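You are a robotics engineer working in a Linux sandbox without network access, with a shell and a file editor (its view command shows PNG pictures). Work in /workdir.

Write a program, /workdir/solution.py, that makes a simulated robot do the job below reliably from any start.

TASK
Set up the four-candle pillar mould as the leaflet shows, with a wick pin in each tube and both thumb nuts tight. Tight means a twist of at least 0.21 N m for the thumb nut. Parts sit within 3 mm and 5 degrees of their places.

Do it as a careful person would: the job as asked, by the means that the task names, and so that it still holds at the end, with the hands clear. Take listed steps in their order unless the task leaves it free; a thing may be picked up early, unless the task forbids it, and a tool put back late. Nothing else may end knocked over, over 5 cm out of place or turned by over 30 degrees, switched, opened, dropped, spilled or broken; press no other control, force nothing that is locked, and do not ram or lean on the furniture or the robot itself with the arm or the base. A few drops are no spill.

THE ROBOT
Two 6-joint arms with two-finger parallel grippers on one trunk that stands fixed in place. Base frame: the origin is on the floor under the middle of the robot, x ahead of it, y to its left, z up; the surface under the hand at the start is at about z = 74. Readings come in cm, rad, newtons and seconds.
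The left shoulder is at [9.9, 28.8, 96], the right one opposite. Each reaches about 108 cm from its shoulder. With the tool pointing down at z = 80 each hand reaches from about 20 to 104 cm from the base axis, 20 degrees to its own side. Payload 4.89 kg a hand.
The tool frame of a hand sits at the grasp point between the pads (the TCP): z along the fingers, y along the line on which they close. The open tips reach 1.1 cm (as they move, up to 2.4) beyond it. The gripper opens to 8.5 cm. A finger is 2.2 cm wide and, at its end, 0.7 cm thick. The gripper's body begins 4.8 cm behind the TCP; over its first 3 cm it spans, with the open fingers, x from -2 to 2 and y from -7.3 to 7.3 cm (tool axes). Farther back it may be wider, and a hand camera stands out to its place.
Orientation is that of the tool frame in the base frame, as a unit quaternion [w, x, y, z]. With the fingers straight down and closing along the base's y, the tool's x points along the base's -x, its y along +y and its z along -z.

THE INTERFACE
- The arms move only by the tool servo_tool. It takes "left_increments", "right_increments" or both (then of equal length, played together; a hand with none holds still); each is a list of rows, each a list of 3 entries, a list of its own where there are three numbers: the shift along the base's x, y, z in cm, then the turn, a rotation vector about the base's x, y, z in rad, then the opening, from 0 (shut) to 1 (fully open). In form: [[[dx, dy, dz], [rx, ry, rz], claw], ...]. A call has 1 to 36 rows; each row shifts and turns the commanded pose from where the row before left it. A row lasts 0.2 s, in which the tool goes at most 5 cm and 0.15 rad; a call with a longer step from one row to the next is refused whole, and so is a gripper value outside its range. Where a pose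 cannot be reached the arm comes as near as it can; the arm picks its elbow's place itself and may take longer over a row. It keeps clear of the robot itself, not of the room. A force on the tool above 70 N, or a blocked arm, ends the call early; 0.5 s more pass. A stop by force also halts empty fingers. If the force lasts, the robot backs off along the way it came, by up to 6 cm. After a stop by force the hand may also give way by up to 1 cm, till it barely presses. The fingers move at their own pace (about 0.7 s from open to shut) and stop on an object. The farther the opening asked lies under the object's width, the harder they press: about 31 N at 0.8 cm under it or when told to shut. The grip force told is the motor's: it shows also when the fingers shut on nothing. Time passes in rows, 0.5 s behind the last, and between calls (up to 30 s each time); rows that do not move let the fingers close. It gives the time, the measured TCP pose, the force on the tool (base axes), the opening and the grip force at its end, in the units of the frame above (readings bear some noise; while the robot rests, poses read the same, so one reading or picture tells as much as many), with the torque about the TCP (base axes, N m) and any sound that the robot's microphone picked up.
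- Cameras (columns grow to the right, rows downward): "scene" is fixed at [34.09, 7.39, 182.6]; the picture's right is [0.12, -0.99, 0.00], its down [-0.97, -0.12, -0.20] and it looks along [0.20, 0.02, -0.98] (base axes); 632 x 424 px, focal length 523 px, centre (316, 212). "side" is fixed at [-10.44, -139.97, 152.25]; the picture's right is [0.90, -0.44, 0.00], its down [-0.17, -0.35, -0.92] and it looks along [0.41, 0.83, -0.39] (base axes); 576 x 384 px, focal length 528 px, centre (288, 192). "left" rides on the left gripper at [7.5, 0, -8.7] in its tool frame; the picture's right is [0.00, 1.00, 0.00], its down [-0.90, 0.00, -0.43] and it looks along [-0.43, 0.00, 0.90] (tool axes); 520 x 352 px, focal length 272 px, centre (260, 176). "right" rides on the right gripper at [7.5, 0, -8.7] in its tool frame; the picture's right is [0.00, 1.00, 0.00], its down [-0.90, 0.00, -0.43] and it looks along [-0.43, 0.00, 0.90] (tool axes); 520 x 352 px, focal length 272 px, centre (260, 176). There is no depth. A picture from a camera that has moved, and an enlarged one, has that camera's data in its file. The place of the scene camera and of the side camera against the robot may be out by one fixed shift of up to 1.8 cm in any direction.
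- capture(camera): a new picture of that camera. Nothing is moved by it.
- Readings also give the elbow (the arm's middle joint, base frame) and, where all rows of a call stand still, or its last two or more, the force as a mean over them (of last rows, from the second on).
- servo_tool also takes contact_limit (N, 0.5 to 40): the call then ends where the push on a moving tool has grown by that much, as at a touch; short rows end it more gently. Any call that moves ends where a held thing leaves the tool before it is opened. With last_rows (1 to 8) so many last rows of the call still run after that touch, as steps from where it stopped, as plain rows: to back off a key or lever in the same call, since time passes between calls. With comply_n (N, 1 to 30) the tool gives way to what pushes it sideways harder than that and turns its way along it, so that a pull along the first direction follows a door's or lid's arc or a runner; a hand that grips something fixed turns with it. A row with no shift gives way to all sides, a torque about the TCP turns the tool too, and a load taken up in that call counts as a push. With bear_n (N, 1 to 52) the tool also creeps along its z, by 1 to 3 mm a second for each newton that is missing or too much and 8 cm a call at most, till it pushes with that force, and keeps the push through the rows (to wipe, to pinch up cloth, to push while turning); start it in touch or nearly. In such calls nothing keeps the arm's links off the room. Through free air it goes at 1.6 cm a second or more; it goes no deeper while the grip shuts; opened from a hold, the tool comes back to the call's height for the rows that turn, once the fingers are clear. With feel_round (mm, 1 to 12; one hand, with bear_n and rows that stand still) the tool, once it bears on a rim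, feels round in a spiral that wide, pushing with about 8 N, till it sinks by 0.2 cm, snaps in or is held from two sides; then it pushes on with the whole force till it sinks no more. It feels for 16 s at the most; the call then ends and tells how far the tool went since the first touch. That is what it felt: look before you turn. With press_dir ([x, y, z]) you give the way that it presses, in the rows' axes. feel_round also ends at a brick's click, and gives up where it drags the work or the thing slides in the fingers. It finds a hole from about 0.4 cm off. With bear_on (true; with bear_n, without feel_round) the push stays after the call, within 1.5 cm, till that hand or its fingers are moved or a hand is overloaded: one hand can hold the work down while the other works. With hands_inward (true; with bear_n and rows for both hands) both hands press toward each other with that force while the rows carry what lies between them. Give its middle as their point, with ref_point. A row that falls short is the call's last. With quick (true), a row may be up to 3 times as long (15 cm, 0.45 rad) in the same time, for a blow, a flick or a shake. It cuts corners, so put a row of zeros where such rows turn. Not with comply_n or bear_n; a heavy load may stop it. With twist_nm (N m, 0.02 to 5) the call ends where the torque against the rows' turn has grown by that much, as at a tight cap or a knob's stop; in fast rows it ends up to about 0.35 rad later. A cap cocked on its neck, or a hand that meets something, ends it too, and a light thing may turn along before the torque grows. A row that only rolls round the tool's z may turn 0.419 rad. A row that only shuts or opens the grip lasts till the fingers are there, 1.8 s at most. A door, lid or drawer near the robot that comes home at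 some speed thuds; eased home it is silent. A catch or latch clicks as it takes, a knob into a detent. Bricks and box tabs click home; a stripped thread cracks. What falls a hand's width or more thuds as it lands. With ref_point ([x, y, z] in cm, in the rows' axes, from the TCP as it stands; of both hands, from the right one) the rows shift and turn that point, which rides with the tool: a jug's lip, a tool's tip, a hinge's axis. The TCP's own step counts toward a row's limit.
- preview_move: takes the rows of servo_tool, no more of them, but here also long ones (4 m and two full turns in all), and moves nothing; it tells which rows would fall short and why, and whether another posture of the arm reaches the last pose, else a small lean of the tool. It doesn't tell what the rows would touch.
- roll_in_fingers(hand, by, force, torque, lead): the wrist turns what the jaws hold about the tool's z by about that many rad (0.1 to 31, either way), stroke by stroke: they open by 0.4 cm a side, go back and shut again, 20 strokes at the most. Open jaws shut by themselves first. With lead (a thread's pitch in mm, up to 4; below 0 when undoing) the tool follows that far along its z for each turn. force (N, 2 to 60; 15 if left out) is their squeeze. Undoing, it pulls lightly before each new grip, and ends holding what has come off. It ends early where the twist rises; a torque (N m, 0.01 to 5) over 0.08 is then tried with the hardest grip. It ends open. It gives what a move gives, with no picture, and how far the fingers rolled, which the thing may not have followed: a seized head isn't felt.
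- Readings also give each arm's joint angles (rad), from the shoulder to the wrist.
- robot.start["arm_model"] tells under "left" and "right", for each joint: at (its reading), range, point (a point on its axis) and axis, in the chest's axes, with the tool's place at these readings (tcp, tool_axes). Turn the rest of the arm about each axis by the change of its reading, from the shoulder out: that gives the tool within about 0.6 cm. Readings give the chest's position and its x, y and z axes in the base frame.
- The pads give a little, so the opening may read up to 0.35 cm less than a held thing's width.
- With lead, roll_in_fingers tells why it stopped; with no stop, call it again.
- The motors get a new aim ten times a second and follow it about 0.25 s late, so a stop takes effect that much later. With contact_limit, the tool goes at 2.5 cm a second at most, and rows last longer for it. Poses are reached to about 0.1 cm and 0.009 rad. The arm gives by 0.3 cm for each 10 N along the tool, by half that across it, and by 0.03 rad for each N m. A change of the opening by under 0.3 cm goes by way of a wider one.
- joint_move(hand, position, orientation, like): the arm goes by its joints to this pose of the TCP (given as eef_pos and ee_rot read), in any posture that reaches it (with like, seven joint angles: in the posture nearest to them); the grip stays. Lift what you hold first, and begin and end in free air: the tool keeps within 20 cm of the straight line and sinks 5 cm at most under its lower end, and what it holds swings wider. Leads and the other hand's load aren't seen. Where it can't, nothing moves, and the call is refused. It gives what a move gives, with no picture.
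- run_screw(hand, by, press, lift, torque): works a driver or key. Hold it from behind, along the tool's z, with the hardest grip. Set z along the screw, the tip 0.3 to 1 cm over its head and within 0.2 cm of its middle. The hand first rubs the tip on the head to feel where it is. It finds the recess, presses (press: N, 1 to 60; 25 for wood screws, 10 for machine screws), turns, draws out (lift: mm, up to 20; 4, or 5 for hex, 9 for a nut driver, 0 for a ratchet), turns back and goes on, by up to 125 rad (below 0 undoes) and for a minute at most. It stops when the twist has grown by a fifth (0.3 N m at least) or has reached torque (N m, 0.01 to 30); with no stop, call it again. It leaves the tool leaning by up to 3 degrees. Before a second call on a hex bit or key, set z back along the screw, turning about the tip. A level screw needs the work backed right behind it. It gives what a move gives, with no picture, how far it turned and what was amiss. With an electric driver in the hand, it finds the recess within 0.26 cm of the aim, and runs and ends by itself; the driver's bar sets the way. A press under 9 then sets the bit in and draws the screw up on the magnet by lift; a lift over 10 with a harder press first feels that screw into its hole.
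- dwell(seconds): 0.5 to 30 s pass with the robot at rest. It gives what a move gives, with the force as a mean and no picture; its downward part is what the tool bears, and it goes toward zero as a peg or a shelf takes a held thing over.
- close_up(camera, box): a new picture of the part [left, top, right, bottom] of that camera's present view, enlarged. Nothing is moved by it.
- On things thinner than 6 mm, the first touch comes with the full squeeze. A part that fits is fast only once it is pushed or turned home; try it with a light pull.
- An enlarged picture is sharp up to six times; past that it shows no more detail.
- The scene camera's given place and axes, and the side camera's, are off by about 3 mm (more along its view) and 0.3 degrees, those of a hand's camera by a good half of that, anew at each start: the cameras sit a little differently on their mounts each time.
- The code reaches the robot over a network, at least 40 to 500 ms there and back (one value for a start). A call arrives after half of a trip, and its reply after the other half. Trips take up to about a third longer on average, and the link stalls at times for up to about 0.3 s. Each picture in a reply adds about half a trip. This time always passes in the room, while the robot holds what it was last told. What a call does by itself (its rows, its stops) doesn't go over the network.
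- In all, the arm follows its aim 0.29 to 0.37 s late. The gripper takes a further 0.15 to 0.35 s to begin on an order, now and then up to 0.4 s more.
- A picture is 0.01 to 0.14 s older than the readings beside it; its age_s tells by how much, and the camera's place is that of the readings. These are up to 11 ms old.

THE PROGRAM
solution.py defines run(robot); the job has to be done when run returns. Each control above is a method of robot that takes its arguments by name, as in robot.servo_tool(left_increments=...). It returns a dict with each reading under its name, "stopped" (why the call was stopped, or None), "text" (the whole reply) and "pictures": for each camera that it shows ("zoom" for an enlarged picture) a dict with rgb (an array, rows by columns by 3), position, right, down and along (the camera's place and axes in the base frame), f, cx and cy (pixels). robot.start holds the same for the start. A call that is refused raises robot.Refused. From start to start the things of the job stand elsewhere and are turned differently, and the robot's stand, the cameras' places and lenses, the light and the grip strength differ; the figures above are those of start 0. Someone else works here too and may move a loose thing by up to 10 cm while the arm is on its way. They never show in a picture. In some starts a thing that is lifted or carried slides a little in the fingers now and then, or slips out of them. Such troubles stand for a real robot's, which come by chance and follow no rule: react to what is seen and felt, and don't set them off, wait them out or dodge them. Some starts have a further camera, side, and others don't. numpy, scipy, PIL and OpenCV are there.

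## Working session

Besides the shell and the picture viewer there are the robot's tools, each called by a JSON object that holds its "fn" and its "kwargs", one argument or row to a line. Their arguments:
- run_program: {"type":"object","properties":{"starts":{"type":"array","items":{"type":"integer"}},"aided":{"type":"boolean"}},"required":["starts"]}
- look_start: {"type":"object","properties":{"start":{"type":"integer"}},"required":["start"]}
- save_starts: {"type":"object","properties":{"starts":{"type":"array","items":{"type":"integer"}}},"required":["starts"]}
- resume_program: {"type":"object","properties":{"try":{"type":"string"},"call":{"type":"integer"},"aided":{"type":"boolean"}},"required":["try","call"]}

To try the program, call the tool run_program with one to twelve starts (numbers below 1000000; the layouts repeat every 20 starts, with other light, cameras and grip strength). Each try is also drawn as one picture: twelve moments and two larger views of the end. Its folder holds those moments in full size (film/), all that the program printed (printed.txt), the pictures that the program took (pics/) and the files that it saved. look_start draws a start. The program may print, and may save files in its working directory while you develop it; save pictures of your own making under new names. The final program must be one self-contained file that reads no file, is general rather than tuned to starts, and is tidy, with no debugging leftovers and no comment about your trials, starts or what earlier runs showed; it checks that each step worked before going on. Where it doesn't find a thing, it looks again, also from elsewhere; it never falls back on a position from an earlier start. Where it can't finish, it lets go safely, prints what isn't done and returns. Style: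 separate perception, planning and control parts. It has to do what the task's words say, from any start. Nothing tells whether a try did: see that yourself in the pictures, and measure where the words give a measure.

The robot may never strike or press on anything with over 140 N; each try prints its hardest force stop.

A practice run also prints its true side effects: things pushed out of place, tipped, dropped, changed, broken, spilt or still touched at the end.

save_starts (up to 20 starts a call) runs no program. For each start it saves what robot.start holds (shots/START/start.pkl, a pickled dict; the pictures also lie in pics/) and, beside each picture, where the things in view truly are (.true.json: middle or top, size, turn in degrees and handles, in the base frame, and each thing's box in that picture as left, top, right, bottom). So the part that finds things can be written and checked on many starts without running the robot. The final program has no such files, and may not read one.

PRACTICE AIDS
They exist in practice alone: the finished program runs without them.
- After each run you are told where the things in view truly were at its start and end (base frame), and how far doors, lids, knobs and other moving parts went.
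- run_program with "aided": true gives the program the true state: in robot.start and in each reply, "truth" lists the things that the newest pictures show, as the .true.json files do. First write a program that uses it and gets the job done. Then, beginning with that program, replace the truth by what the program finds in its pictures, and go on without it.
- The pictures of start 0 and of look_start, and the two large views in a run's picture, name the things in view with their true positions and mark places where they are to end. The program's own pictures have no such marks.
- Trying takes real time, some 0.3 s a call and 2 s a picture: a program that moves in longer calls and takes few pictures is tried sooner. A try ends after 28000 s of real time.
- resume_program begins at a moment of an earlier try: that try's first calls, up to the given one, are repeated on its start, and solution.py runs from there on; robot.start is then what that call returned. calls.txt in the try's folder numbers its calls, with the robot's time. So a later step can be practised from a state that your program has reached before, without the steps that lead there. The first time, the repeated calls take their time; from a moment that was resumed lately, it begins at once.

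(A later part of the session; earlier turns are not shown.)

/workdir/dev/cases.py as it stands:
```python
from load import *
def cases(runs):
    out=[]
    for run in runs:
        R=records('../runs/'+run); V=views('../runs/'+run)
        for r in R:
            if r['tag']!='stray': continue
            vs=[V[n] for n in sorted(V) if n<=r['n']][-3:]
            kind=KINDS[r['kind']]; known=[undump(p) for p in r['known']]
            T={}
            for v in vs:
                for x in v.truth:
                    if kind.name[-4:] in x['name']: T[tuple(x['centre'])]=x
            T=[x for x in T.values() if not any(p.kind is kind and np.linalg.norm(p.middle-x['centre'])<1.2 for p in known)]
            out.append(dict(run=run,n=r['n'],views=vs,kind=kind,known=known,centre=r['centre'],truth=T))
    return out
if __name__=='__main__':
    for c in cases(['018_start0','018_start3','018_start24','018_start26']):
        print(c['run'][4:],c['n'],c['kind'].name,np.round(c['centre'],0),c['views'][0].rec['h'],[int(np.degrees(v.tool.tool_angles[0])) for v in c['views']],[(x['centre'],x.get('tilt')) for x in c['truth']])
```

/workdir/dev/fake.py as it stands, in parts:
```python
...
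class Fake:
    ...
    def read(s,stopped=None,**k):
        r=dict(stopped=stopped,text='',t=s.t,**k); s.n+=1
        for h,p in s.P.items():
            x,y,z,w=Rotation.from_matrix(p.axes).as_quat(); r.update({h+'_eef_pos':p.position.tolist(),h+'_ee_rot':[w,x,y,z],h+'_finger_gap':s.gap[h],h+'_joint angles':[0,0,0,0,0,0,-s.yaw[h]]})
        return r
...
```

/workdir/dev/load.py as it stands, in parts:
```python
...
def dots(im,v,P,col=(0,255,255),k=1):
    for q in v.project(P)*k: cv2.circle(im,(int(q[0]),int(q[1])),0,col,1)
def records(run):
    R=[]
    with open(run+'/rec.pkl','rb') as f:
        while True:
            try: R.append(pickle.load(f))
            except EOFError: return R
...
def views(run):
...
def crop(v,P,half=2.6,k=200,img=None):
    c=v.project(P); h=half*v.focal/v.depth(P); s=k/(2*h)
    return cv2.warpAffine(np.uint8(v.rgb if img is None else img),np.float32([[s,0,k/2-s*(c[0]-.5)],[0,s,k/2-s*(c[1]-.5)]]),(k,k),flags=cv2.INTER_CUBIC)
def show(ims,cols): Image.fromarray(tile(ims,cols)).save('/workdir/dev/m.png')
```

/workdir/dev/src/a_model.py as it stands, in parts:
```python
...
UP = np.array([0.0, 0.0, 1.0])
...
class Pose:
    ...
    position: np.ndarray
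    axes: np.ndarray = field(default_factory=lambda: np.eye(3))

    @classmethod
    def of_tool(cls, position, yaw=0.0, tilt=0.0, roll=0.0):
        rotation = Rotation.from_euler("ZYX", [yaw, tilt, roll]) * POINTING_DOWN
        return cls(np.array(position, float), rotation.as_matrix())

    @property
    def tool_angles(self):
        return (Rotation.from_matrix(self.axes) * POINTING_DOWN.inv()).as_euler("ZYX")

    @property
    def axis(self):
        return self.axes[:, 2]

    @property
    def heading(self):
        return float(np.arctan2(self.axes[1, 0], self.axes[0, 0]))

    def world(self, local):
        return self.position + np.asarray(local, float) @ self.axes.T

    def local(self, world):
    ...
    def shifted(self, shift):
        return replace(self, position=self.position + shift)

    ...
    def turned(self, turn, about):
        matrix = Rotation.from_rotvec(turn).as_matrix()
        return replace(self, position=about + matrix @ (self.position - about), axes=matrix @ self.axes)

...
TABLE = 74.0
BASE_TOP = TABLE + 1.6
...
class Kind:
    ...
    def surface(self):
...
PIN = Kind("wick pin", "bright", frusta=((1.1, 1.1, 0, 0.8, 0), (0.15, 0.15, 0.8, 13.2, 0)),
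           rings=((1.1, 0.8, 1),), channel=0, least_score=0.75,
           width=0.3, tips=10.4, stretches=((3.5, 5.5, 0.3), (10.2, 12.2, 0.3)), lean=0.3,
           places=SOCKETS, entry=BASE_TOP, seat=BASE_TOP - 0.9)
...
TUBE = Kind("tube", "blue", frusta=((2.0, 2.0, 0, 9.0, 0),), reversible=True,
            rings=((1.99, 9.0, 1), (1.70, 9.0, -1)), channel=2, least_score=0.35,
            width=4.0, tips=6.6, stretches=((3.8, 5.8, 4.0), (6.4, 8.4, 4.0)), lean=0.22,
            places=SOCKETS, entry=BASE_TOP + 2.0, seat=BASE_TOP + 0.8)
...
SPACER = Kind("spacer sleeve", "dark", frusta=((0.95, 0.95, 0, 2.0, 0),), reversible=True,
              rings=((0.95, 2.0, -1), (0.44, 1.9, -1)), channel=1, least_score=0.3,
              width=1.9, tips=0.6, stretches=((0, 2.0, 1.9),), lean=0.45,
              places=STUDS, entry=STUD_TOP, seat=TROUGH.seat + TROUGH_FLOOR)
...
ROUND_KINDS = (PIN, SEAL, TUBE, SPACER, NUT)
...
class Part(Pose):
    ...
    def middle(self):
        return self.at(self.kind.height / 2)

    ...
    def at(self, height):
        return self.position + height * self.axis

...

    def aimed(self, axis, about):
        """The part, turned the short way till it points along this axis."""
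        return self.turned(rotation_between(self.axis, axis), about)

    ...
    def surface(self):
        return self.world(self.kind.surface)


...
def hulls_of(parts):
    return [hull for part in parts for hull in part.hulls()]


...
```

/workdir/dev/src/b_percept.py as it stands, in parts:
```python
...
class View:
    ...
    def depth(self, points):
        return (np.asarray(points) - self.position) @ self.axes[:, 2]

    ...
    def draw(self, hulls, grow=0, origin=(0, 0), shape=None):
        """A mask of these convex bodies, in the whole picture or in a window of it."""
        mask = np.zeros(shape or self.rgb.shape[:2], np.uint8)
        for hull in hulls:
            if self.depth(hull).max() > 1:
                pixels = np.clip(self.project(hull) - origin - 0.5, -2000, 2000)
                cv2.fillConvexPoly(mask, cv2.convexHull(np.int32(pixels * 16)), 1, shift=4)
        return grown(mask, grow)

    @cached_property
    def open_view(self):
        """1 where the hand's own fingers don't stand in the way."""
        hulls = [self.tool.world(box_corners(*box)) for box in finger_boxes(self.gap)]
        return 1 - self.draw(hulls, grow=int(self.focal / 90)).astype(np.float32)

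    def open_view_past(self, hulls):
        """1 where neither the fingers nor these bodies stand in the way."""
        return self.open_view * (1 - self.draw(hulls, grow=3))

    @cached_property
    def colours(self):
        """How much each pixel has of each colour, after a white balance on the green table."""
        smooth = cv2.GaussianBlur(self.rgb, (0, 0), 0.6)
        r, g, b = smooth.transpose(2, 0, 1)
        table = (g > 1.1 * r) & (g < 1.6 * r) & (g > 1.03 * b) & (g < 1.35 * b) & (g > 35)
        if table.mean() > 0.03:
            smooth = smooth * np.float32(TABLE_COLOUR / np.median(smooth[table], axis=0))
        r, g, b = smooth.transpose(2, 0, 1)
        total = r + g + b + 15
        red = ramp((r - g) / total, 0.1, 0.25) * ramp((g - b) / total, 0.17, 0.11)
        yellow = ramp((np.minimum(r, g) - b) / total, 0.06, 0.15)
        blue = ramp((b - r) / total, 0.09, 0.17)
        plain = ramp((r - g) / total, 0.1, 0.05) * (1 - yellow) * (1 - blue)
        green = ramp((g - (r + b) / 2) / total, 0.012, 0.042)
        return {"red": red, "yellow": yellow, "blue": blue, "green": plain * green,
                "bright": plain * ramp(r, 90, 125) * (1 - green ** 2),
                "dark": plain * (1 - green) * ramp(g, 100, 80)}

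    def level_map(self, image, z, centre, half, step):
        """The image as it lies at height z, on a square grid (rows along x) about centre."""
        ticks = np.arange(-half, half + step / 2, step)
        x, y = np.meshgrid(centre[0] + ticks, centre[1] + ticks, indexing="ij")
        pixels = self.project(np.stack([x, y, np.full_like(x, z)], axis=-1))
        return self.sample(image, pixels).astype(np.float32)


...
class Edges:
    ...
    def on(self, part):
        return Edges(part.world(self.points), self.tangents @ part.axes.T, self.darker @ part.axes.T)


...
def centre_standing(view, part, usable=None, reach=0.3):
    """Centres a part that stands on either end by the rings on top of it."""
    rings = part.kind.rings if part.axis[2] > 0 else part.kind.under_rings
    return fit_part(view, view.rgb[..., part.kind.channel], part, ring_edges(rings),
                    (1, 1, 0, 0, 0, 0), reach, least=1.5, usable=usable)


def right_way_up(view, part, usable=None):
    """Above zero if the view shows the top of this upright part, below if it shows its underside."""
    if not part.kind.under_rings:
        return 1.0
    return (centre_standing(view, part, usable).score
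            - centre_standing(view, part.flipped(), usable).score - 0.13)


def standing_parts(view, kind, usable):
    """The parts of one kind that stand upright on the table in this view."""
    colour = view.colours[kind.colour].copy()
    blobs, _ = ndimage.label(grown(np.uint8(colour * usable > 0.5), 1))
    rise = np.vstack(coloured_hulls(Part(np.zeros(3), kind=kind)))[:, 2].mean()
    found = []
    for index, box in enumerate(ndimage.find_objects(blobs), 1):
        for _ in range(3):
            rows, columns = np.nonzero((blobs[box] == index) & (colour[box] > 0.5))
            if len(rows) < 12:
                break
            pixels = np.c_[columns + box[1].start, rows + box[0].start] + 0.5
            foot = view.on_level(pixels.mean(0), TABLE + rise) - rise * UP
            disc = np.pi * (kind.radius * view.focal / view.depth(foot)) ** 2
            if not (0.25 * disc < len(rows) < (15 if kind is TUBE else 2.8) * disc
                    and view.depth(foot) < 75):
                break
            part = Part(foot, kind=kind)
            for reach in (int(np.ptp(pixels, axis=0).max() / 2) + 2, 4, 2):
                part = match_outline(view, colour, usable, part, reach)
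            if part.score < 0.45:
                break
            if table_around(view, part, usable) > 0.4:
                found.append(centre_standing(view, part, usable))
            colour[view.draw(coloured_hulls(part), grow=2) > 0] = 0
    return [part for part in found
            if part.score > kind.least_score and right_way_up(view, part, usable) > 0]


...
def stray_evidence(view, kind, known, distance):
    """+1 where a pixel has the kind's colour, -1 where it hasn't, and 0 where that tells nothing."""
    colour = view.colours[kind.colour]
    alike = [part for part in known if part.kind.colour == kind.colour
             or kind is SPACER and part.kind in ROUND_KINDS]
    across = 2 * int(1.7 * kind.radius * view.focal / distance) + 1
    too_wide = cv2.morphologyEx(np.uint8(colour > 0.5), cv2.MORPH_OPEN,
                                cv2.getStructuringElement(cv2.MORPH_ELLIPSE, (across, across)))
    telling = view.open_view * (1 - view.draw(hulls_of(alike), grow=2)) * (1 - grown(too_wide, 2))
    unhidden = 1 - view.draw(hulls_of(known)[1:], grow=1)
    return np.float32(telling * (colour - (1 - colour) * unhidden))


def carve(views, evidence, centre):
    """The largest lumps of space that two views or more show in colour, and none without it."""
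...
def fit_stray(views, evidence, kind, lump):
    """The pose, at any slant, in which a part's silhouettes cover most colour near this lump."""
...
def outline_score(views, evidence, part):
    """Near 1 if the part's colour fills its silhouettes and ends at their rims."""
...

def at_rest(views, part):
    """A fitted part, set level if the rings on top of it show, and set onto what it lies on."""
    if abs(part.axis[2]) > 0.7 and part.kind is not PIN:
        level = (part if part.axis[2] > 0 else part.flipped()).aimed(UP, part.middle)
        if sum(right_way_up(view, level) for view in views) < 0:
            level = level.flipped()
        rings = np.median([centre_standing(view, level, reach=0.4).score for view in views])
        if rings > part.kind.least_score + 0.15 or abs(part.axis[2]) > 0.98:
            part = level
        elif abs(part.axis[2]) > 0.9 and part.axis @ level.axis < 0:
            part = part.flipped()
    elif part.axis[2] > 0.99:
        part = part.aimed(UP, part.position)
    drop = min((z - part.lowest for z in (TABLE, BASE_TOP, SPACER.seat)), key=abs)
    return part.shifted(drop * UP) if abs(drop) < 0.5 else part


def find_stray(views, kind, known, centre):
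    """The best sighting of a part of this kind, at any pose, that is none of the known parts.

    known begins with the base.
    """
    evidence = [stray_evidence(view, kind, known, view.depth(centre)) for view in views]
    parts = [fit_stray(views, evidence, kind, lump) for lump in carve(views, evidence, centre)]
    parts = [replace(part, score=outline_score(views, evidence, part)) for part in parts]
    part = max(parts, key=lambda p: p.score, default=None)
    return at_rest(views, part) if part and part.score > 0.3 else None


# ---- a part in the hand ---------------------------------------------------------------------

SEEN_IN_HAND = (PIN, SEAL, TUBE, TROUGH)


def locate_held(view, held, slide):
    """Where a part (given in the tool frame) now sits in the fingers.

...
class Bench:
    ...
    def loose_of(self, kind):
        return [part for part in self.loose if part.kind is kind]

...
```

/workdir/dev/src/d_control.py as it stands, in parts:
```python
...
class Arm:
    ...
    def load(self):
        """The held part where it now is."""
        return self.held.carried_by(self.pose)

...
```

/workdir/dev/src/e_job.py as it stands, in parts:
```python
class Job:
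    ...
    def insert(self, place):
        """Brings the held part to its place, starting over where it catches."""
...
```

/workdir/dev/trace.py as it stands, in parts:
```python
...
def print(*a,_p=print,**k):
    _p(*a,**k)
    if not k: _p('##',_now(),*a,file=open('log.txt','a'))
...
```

```bash
cd /workdir && grep -v "joint 6 at its end" runs/018_start3/log.txt | grep -v "no reach" | cut -c1-200 | tail -n +131;  grep -v "joint 6 at its end" runs/018_start0/log.txt | grep -v "no reach" | cut -c1-200 | tail -n +131 | head -24; cd dev; cat > t1.py <<'E'
from cases import *
C=cases(['018_start0','018_start3','018_start26'])
ims=[]
for run,n in (('018_start0',42),('018_start3',44),('018_start26',130)):
    c=[c for c in C if c['run']==run and c['n']==n][0]
    for v in c['views']: ims.append(np.uint8(v.rgb))
show(ims,3)
E
python3 t1.py
```

```text
## [451 1087.4] the fingers met something on their way to the thumb nut
   round [454 1087.4] thumb nut [91.7 -36.2 74.0] {}
RECOVERED thumb nut [456 1087.4]
[458 1087.4] TAKE seal right [53.5 8.1 75.0] 0.86  ang [0 0] room 2.00 gap 5.2  true [53.5, 8.0, 75.0] tilt 0
     got gap 3.33 N 37.9 held [0.01 0.00 3.27] [0.00 -0.00 -1.00]
     release ang [36 -0] slant 57 low 93.73
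   [467 t=1128.0] servo_tool None ['heard: thud, thud']
DROP seal [53.06 5.87 96.12] [467 1128.0]
   round [470 1128.0] seal [53.1 5.9 74.0] {}
     stray [476 1128.0] ('[48.60 10.20 75.00]', '[0.00 -0.00 -1.00]', '0.96', ' true [48.5, 10.2, 75.0] tilt 180')
[478 1165.0] TAKE seal right [48.6 10.2 75.0] 0.96 stray ang [0 -38] room 2.00 gap 6.8  true [48.5, 10.2, 75.0] tilt 180
     got gap 4.3 N 37.6 held [-0.14 -0.00 1.16] [0.61 0.00 0.79]
     touch [490 1207.9] tcp [50.13 6.45 76.95] goal z 76.22 foot [13.11 17.48 76.14] F [0.6, 0.7, 0.0] (0.15, 3)
     release ang [-120 53] slant 90 low 73.94
     SETDOWN [494 1207.9] [51.0 8.0 76.1]  true [50.9, 8.0, 76.1] tilt 90
     base [496 1207.9] True [-0.05 -0.03] -0.0005 0.96
   round [496 1207.9] seal [51.0 8.0 74.0] {}
     stray [502 1207.9] ('[50.97 8.08 76.24]', '[0.50 0.87 0.05]', '0.88', ' true [50.9, 8.0, 76.1] tilt 90')
[504 1250.0] TAKE seal right [51.0 8.1 76.2] 0.88 stray ang [-120 -22] room 0.97 gap 6.8  true [50.9, 8.0, 76.1] tilt 90
     got gap 4.24 N 37.7 held [-0.34 0.00 1.64] [0.91 -0.00 -0.42]
     touch [516 1290.7] tcp [50.33 6.98 76.24] goal z 75.41 foot [13.90 17.10 74.98] F [-0.5, -0.4, 0.1] (0.15, 3)
     release ang [-120 53] slant 12 low 74.51
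     SETDOWN [520 1290.7] [51.0 8.1 76.0]  true [51.0, 8.1, 75.0] tilt 0
RECOVERED seal [520 1290.7]
END [521 1306.5] real 2069
     touch [518 1073.7] tcp [55.99 -31.06 82.26] goal z 81.52 foot [-34.58 7.15 74.18] F [0.2, 1.0, 1.0] (0.15, 3)
     release ang [-90 60] slant 7 low 73.95
     SETDOWN [522 1073.7] [56.0 -30.0 78.7]  true [56.0, -30.5, 78.5] tilt 180
RECOVERED tube [522 1073.7]
[524 1073.7] TAKE spacer sleeve right [66.8 -30.8 75.0] 0.55  ang [0 0] room 2.00 gap 3.7  true [66.6, -30.8, 75.0] tilt 0
     got gap 1.88 N 31.0 held [0.01 -0.00 3.06] [0.00 0.00 -1.00]
   [531 t=1109.7] servo_tool None ['heard: thud']
DROP spacer sleeve [68.19 -30.02 92.10] [531 1109.7]
   round [534 1109.7] spacer sleeve [68.2 -30.0 74.0] {}
     stray [540 1109.7] ('[71.88 -17.29 76.96]', '[0.60 -0.54 0.59]', '0.82', ' true [79.6, -18.9, 75.0] tilt 90')
   round [540 1109.7] spacer sleeve [71.9 -17.3 77.0] {'closer': True}
     stray [546 1109.7] ('[79.66 -18.86 75.16]', '[-0.35 -0.91 -0.24]', '0.66', ' true [79.6, -18.9, 75.0] tilt 90')
     stray [546 1109.7] ('[76.34 1.70 77.66]', '[0.59 -0.49 0.64]', '0.60', ' true [79.6, -18.9, 75.0] tilt 90')
[548 1169.1] TAKE spacer sleeve right [79.7 -18.9 75.2] 0.66 stray ang [-111 -22] room 1.23 gap 4.3  true [79.6, -18.9, 75.0] tilt 90
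     got gap 1.87 N 30.6 held [-0.63 -0.00 2.42] [0.80 0.00 -0.59]
     touch [561 1213.3] tcp [76.15 -31.53 76.37] goal z 75.53 foot [-34.03 -12.96 74.39] F [1.4, -0.3, 0.4] (0.15, 3)
     release ang [-90 52] slant 1 low 74.37
     SETDOWN [565 1213.3] [76.1 -30.0 75.4]  true [76.2, -30.3, 75.0] tilt 180
[567 1225.0] TAKE spacer sleeve right [76.3 1.7 77.7] 0.60 stray ang [-40 8] room 2.00 gap 4.3  true [76.2, -30.3, 75.0] tilt 180
## [572 1240.6] Trying again: the fingers missed the spacer sleeve.
   round [575 1240.6] spacer sleeve [76.6 1.6 74.0] {}
     stray [583 1240.6] None
   round [583 1240.6] spacer sleeve [71.1 -11.0 74.0] {}
     stray [590 1240.6] None
```

View /workdir/dev/m.png

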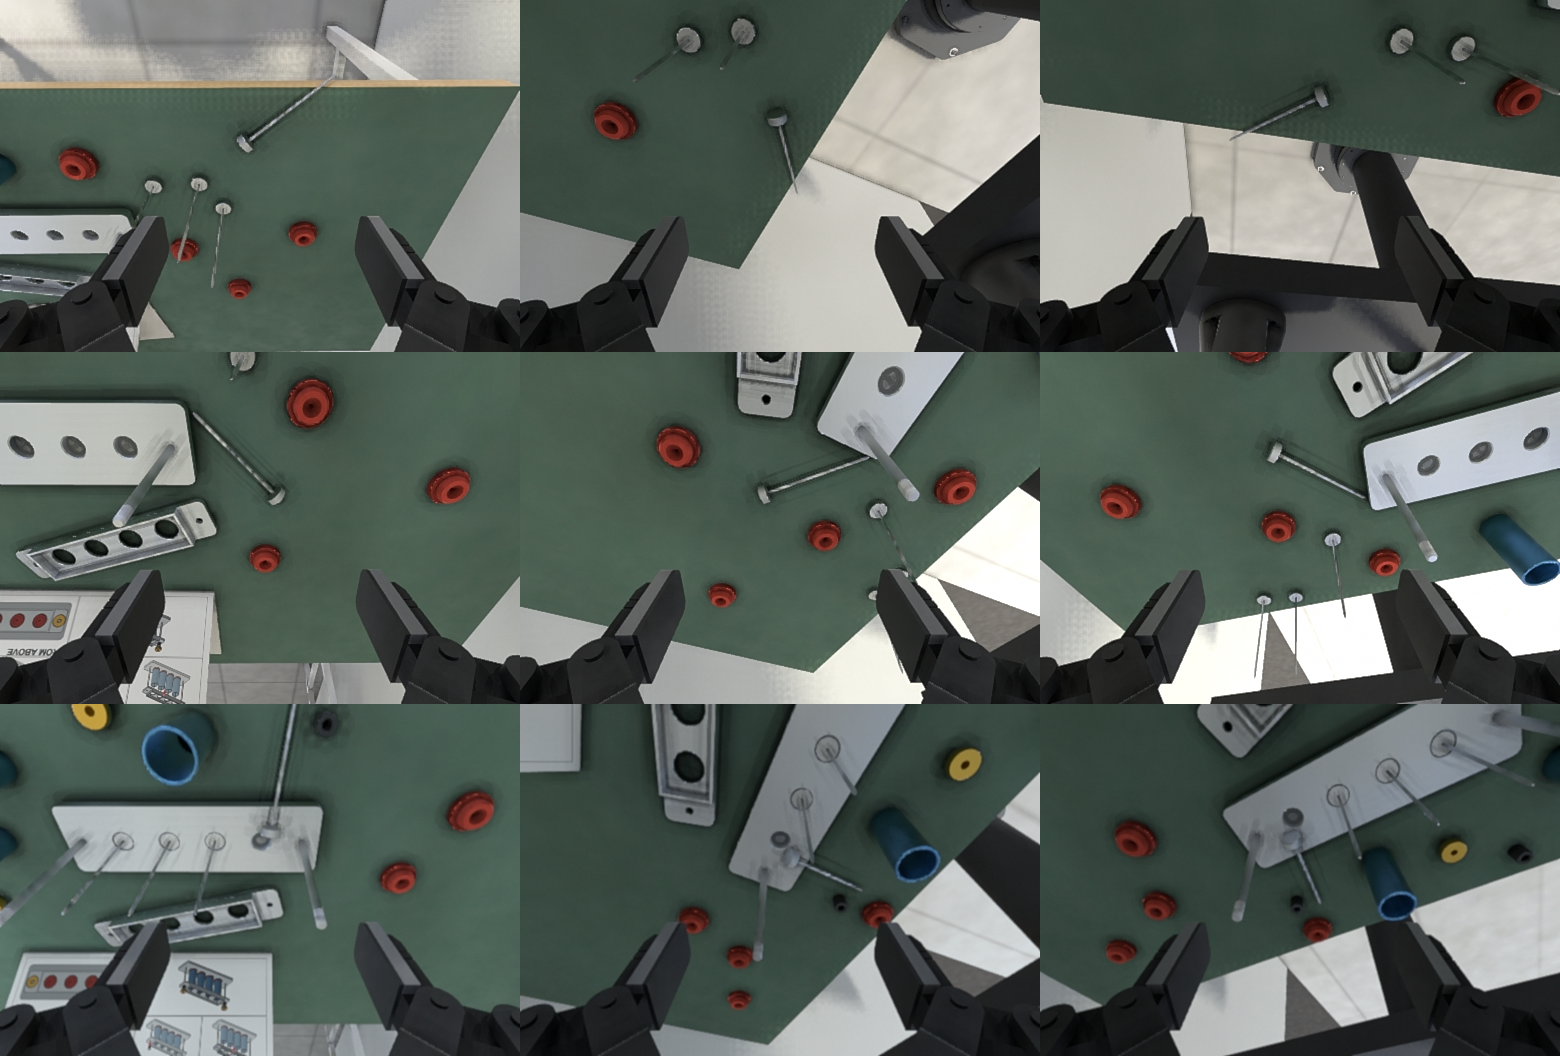

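```bash
cd /workdir/dev && cat > t1.py <<'E'
from load import *
V=views('../runs/018_start0')
for n in sorted(V):
    v=V[n]
    if n<270 and hasattr(v,'bench'):
        T=[(tuple(np.round(p.middle[:2],1).tolist()),round(p.score,2)) for p in v.bench.loose_of(TUBE)]
        if len(T)!=4: print(n,v.label,T)
V3=views('../runs/018_start3')
print([n for n in V3 if 440<n<460])
show([np.uint8(V3[n].rgb) for n in V3 if 444<n<458],3)
E
python3 t1.py | awk 'NR<4||NR%12==0'
```

```text
3 survey []
5 survey []
7 survey []
206 look_round [((51.0, 3.8), 0.47), ((51.2, -7.5), 0.5), ((50.3, -24.0), 0.51), ((54.2, -36.7), 0.49), ((51.4, 7.6), 0.5)]
```

View /workdir/dev/m.png

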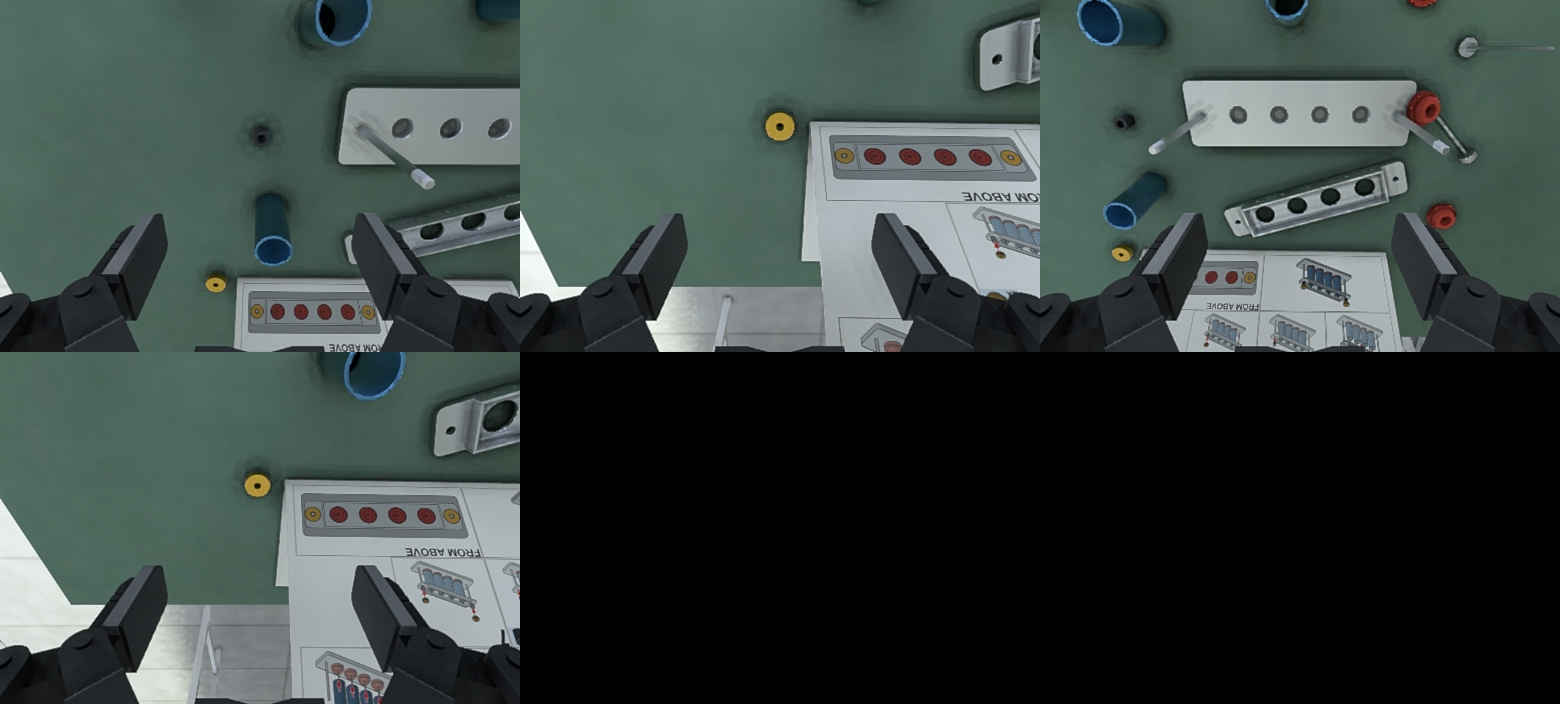

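```bash
cd /workdir/dev && cat > t1.py <<'E'
from cases import *
C=cases(['018_start0','018_start3','018_start26'])
pickle.dump(0,open('/dev/null','wb'))
ims=[]
for run,n in (('018_start0',42),('018_start3',44),('018_start26',130)):
    c=[c for c in C if c['run']==run and c['n']==n][0]
    P=np.array(c['truth'][0]['centre'])
    for v in c['views'][:2]:
        k=v.colours
        grey=np.clip(1-k['red']-k['yellow']-k['blue']-k['green'],0,1)
        ims+=[crop(v,P,9,250),crop(v,P,9,250,np.dstack([255*k['bright']]*3)),crop(v,P,9,250,np.dstack([255*grey]*3))]
show(ims,6)
E
python3 t1.py; python3 - <<'E'
import sys; sys.path.insert(0,'/workdir/dev')
from load import *
R=records('/workdir/runs/018_start24')
for r in R:
    if r['tag']=='call' and r['n'] in(118,): print({k:(v if len(str(v))<200 else '...') for k,v in r['reply'].items()})
print(sorted({x['name'] for f in glob.glob('/workdir/shots/*/pics/*.true.json') for x in json.load(open(f))['things']}))
E
```

```text
{'stopped': None, 'text': '...', 't': 270.9, 'left_eef_pos': [73.23, -8.8, 94.06], 'left_ee_rot': [0.003, 0.96, -0.28, -0.001], 'left_ft_force': [-0.1, -0.5, -0.8], 'left_wrist_torque': [0.02, -0.03, -0.01], 'left_finger_gap': 3.31, 'left_grasp_force': 29.5, 'left_joint angles': [0.485, 0.932, 0.0, 0.719, 1.649, 1.564, 3.06], 'left_elbow': [35.66, 25.52, 121.35], 'left hand out of reach, approached as far as the arm can': 'row 9 (row 9: joint 6 at its end (1 is at the shoulder); short by 0.1 cm and 0.122 rad)', 'right_eef_pos': [40.02, -49.97, 111.98], 'right_ee_rot': [-0.002, 0.0, 1.0, 0.002], 'right_ft_force': [0.1, -0.1, 0.2], 'right_wrist_torque': [0.0, 0.02, 0.01], 'right_finger_gap': 8.53, 'right_grasp_force': 0.1, 'right_joint angles': [-0.625, -0.407, 0.0, 1.946, 1.534, 1.571, -0.625], 'right_elbow':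 [-7.06, -31.75, 134.93], "left joints allow a turn about the tool's z of": [6.109, 0.0], 'chest position': [0.01, 0.01, 95.99], 'chest axes': [[1.0, 0.0, 0.0], [0.0, 1.0, 0.0], [0.0, 0.0, 1.0]], 'truth': '...'}
['mould seal', 'mould tube', 'pouring trough', 'spacer sleeve', 'thumb nut', 'wick pin']
```

View /workdir/dev/m.png

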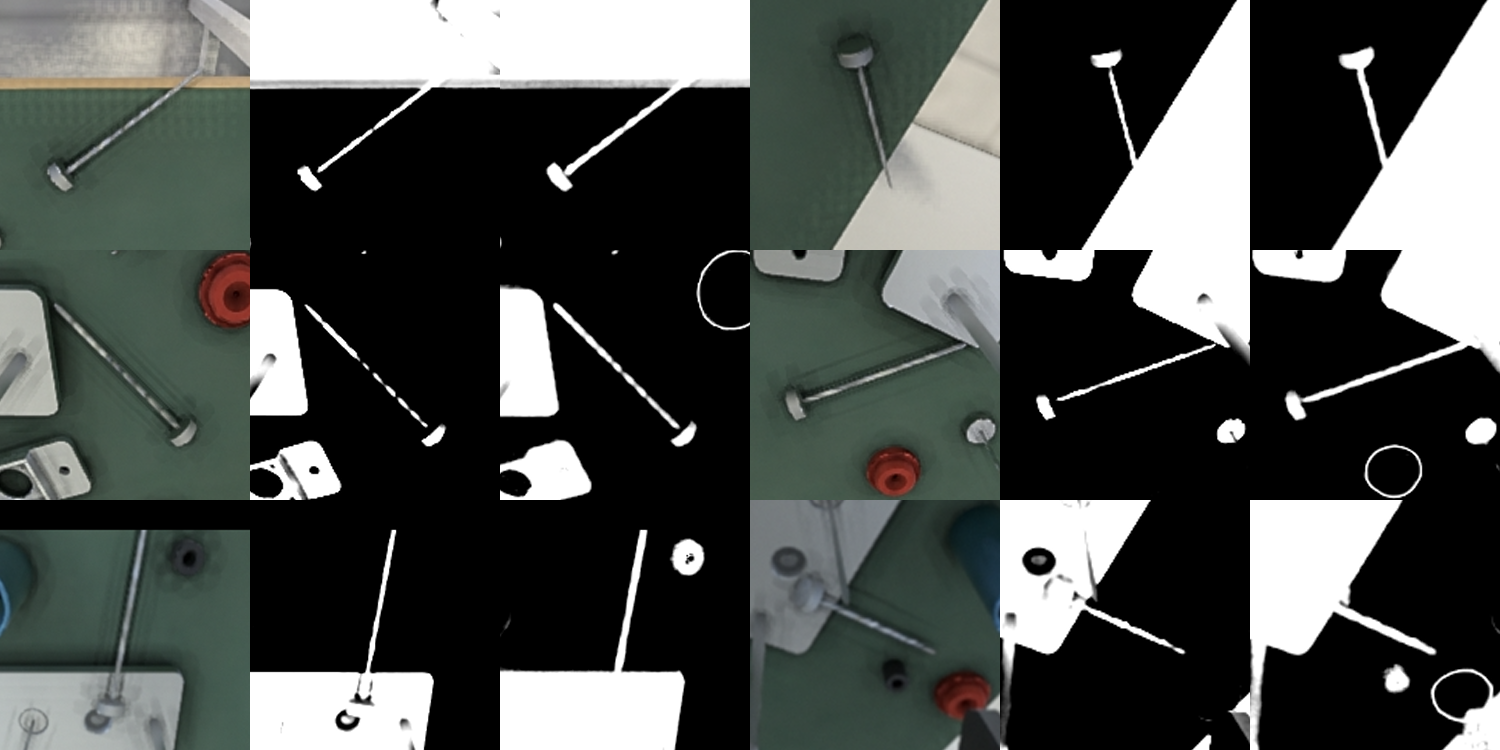

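```bash
cd /workdir/dev && python3 - <<'E'
import re
p='src/b_percept.py'; s=open(p).read()
s=s.replace('''        return {"red": red, "yellow": yellow, "blue": blue, "green": plain * green,
                "bright"''','''        return {"red": red, "yellow": yellow, "blue": blue,
                "green": plain * green, "grey": plain * (1 - green),
                "bright"''')
s=s.replace('''    def level_map(self''','''    @cached_property
    def table(self):
        """1 within the table's outline."""
        green = cv2.erode(np.uint8(self.colours["green"] > 0.8), np.ones((7, 7), np.uint8))
        mask = np.zeros_like(green)
        if green.any():
            cv2.fillConvexPoly(mask, cv2.convexHull(cv2.findNonZero(green)), 1)
        return mask

    def level_map(self''')
old=s[s.index('    colour = view.colours[kind.colour]\n    alike'):s.index('    across = 2 * int(1.7')]
s=s.replace(old,'''    colour = view.colours["grey" if kind is PIN else kind.colour]
    alike = [part for part in known if kind in (PIN, part.kind) or kind is SPACER and part.kind in ROUND_KINDS]
''')
s=s.replace('''    unhidden = 1 - view.draw(hulls_of(known)[1:], grow=1)
''','''    if kind in (PIN, SPACER):
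        telling = telling * view.table
    unhidden = 1 - view.draw(hulls_of(known)[1:], grow=1)
''')
old=s[s.index('def at_rest('):s.index('# ---- a part in the hand')]
s=s.replace(old,'''def at_rest(views, part):
    """A fitted part, set level if the rings on top of it show, and set onto what it lies on."""
    if abs(part.axis[2]) > 0.7 and part.kind is not PIN:
        level = (part if part.axis[2] > 0 else part.reversed()).aimed(UP, part.waist)
        if sum(right_way_up(view, level) for view in views) < 0:
            level = level.reversed()
        rings = np.median([centre_standing(view, level, reach=0.4).score for view in views])
        if rings > part.kind.least_score + 0.15 or abs(part.axis[2]) > 0.98:
            part = level
        elif abs(part.axis[2]) > 0.9 and part.axis @ level.axis < 0:
            part = part.reversed()
    elif part.axis[2] > 0.99:
        part = part.aimed(UP, part.position)
    drop = min((z - part.lowest for z in (TABLE, BASE_TOP, SPACER.seat)), key=abs)
    return part.shifted(drop * UP) if abs(drop) < 0.5 else part


def is_borne(part, known):
    """Whether a part touches the table or a known part, rather than hanging in the air."""
    others = cKDTree(np.vstack([other.surface() for other in known]))
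    return part.lowest < TABLE + 0.7 or others.query(part.surface())[0].min() < 0.7


def find_stray(views, kind, known, centre):
    """The best sighting of a part of this kind, at any pose, that is none of the known parts.

    known begins with the base.
    """
    evidence = [stray_evidence(view, kind, known, view.depth(centre)) for view in views]
    parts = [fit_stray(views, evidence, kind, lump) for lump in carve(views, evidence, centre)]
    parts = [at_rest(views, replace(part, score=outline_score(views, evidence, part))) for part in parts]
    return max((part for part in parts if part.score > 0.3 and is_borne(part, known)),
               key=lambda part: part.score, default=None)


''')
open(p,'w').write(s)
p='src/a_model.py'; s=open(p).read()
s=s.replace('''    @property
    def lowest(self):''','''    @property
    def waist(self):
        """The middle of the widest piece."""
        _, _, low, high, _ = max(self.kind.frusta)
        return self.at((low + high) / 2)

    @property
    def lowest(self):''')
s=s.replace('''    def aimed(self''','''    def reversed(self):
        """The part the other way up, with its widest piece where it was."""
        return self.turned(np.pi * self.axes[:, 0], self.waist)

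    def aimed(self''')
open(p,'w').write(s)
E
cat > t2.py <<'E'
from cases import *
import sys
from multiprocessing import Pool
C=cases(sys.argv[1:] or ['018_start0','018_start3','018_start24','018_start26'])
C=[c for c in C if np.ptp(np.unwrap([v.tool.tool_angles[0] for v in c['views']]))>1.5]
def f(i):
    c=C[i]; t=time.time()
    p=find_stray(c['views'],c['kind'],c['known'],c['centre'])
    T=sorted(c['truth'],key=lambda x:np.linalg.norm(np.array(x['centre'])-(p.middle if p else c['centre'])))[:1]
    return f"{c['run'][4:]} {c['n']} {c['kind'].name[-6:]} at {np.round(c['centre'][:2])} "+(f"{np.round(p.middle,1)} {np.degrees(p.slant):.0f} s{p.score:.2f}" if p else 'None')+f" | {[(x['centre'],x.get('tilt')) for x in T]} {time.time()-t:.0f}s"
with Pool(2) as P:
    for l in P.imap(f,range(len(C))): print(l)
E
OMP_NUM_THREADS=1 python3 t2.py
```

```text
start0 42 ck pin at [46. 38.] [43.6 41.3 74.9] 97 s0.66 | [([43.6, 41.1, 74.5], 95)] 4s
start0 81 ck pin at [28. 24.] [42.6 40.8 75.6] 86 s0.84 | [([43.6, 41.1, 74.5], 95)] 5s
start0 175 ck pin at [36.  2.] None | [([43.6, 41.1, 74.5], 95)] 1s
start0 181 ck pin at [ 51. -11.] None | [([43.6, 41.1, 74.5], 95)] 1s
start0 187 ck pin at [51. 19.] [43.1 40.9 75.4] 93 s0.61 | [([43.6, 41.1, 74.5], 95)] 3s
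start0 193 ck pin at [ 71. -11.] [83.   4.5 77.6] 122 s0.86 | [([43.6, 41.1, 74.5], 95)] 9s
start0 319 seal at [46. 18.] [49.6 10.6 75. ] 180 s0.98 | [([49.4, 10.5, 75.0], 180)] 3s
start0 325 seal at [50. 11.] [49.5 10.6 75. ] 180 s0.98 | [([49.4, 10.5, 75.0], 180)] 3s
start0 341 seal at [49. 11.] [49.7 11.5 75. ] 180 s0.98 | [([49.6, 11.5, 75.0], 180)] 3s
start0 405 seal at [50. 17.] [49.7 11.6 75. ] 180 s0.98 | [([49.6, 11.5, 75.0], 180)] 3s
start0 479 tube at [ 54. -30.] [ 51.3 -42.8  76. ] 90 s0.93 | [([51.2, -42.9, 76.0], 90)] 6s
start0 485 tube at [ 51. -43.] [ 51.3 -42.9  76. ] 90 s0.91 | [([51.2, -42.9, 76.0], 90)] 4s
start0 485 tube at [ 51. -43.] [ 61.4 -29.7  76.1] 91 s0.85 | [([61.4, -29.7, 76.0], 90)] 2s
start0 540 sleeve at [ 68. -30.] [ 71.9 -17.3  77. ] 54 s0.82 | [([79.6, -18.9, 75.0], 90)] 4s
start0 546 sleeve at [ 72. -17.] [ 79.7 -18.9  75.2] 104 s0.66 | [([79.6, -18.9, 75.0], 90)] 3s
start0 546 sleeve at [ 72. -17.] None | [([63.1, -41.6, 75.0], 0)] 5s
start0 590 sleeve at [ 71. -11.] None | [([63.1, -41.6, 75.0], 0)] 4s
start3 44 ck pin at [73. 16.] [69.6 13.8 74.8] 93 s0.71 | [([69.6, 13.8, 74.6], 94)] 4s
start3 107 ck pin at [49. 13.] [69.6 13.8 74.7] 94 s0.59 | [([69.6, 13.8, 74.6], 94)] 8s
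start3 113 ck pin at [56.  9.] [69.5 13.8 74.7] 94 s0.84 | [([69.6, 13.8, 74.6], 94)] 8s
start3 164 ck pin at [24. 16.] None | [([69.6, 13.8, 74.6], 94)] 1s
start3 170 ck pin at [29.  6.] None | [([69.6, 13.8, 74.6], 94)] 1s
start3 246 mb nut at [ 73. -40.] [ 71.2 -37.7  74.8] 180 s0.83 | [] 4s
start3 282 tube at [ 81. -28.] [ 85.4 -22.6  76.1] 92 s0.89 | [([85.5, -22.6, 76.0], 90)] 3s
start3 378 tube at [ 81. -28.] [ 74.2 -20.5  76.1] 89 s0.89 | [([74.3, -20.7, 76.0], 90)] 4s
start3 384 tube at [ 74. -21.] [ 74.2 -20.6  76. ] 90 s0.91 | [([74.3, -20.7, 76.0], 90)] 3s
start3 414 sleeve at [ 70. -23.] [ 69.9 -22.2  75.1] 99 s0.74 | [([70.0, -22.3, 75.0], 90)] 4s
start3 414 sleeve at [ 70. -23.] [ 83.1 -13.4  77.4] 13 s0.35 | [([51.7, -49.0, 75.0], 0)] 4s
start3 420 sleeve at [ 83. -13.] None | [([51.7, -49.0, 75.0], 0)] 4s
start3 426 sleeve at [ 76. -21.] None | [([51.7, -49.0, 75.0], 0)] 4s
start3 476 seal at [53.  6.] [48.5 10.2 75. ] 180 s0.96 | [([48.5, 10.2, 75.0], 180)] 6s
start3 502 seal at [51.  8.] [51.   8.1 76.2] 87 s0.88 | [([50.9, 8.0, 76.1], 90)] 6s
start24 188 seal at [76. -1.] [75.9 -4.  76.6] 180 s0.91 | [([75.7, -4.0, 76.6], 180)] 6s
start24 268 seal at [ 74. -34.] [ 75.4 -31.3  75. ] 180 s0.99 | [([75.3, -31.2, 75.0], 180)] 3s
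start24 286 seal at [ 75. -32.] [ 75.4 -31.4  75. ] 180 s0.99 | [([75.3, -31.4, 75.0], 180)] 3s
start24 313 seal at [ 74. -34.] [ 71.9 -37.7  75. ] 180 s0.99 | [([71.8, -37.7, 75.0], 180)] 3s
start24 340 seal at [ 74. -34.] [ 72.7 -36.5  75. ] 180 s0.99 | [([72.6, -36.5, 75.0], 180)] 3s
start24 356 seal at [ 73. -37.] [ 72.3 -36.5  75. ] 180 s0.99 | [([72.2, -36.5, 75.0], 180)] 3s
start24 383 seal at [ 74. -34.] [ 72.7 -36.9  75. ] 180 s0.99 | [([72.6, -36.9, 75.0], 180)] 4s
start24 410 seal at [ 74. -34.] [ 72.9 -36.8  75. ] 180 s0.99 | [([72.8, -36.8, 75.0], 180)] 4s
start24 427 seal at [ 72. -37.] [ 73.5 -37.6  75. ] 180 s0.99 | [([73.4, -37.6, 75.0], 180)] 4s
start26 130 ck pin at [68.  2.] [60.3  4.1 75.7] 104 s0.99 | [([60.2, 4.1, 75.5], 102)] 4s
start26 193 ck pin at [34. 13.] [59.8  4.2 75.5] 92 s0.72 | [([60.2, 4.1, 75.5], 102)] 3s
start26 199 ck pin at [62.  4.] [60.3  4.1 75.5] 102 s0.98 | [([60.2, 4.1, 75.5], 102)] 5s
start26 208 ck pin at [62. -1.] [60.6  4.1 75.3] 100 s0.96 | [([60.2, 4.1, 75.5], 102)] 10s
start26 231 ck pin at [71. -6.] [60.6  4.  75.7] 103 s0.99 | [([60.2, 4.1, 75.5], 102)] 9s
start26 240 ck pin at [71. -4.] [96.1 -5.5 75.3] 100 s0.75 | [([60.2, 4.1, 75.5], 102)] 9s
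```

```bash
cd /workdir/dev && cat > t1.py <<'E'
from cases import *
C=cases(['018_start0','018_start26'])
ims=[]
for run,n in (('018_start0',193),('018_start26',240)):
    c=[c for c in C if c['run']==run and c['n']==n][0]
    p=find_stray(c['views'],c['kind'],c['known'],c['centre'])
    for v in c['views']:
        im=np.uint8(v.rgb).copy(); dots(im,v,p.surface(),(255,0,255)); ims.append(im)
    for v in c['views']:
        e=stray_evidence(v,c['kind'],c['known'],v.depth(c['centre'])); ims.append(np.uint8(np.dstack([127+127*e]*3)))
show(ims,3)
E
python3 t1.py
```

```text
(no output)
```

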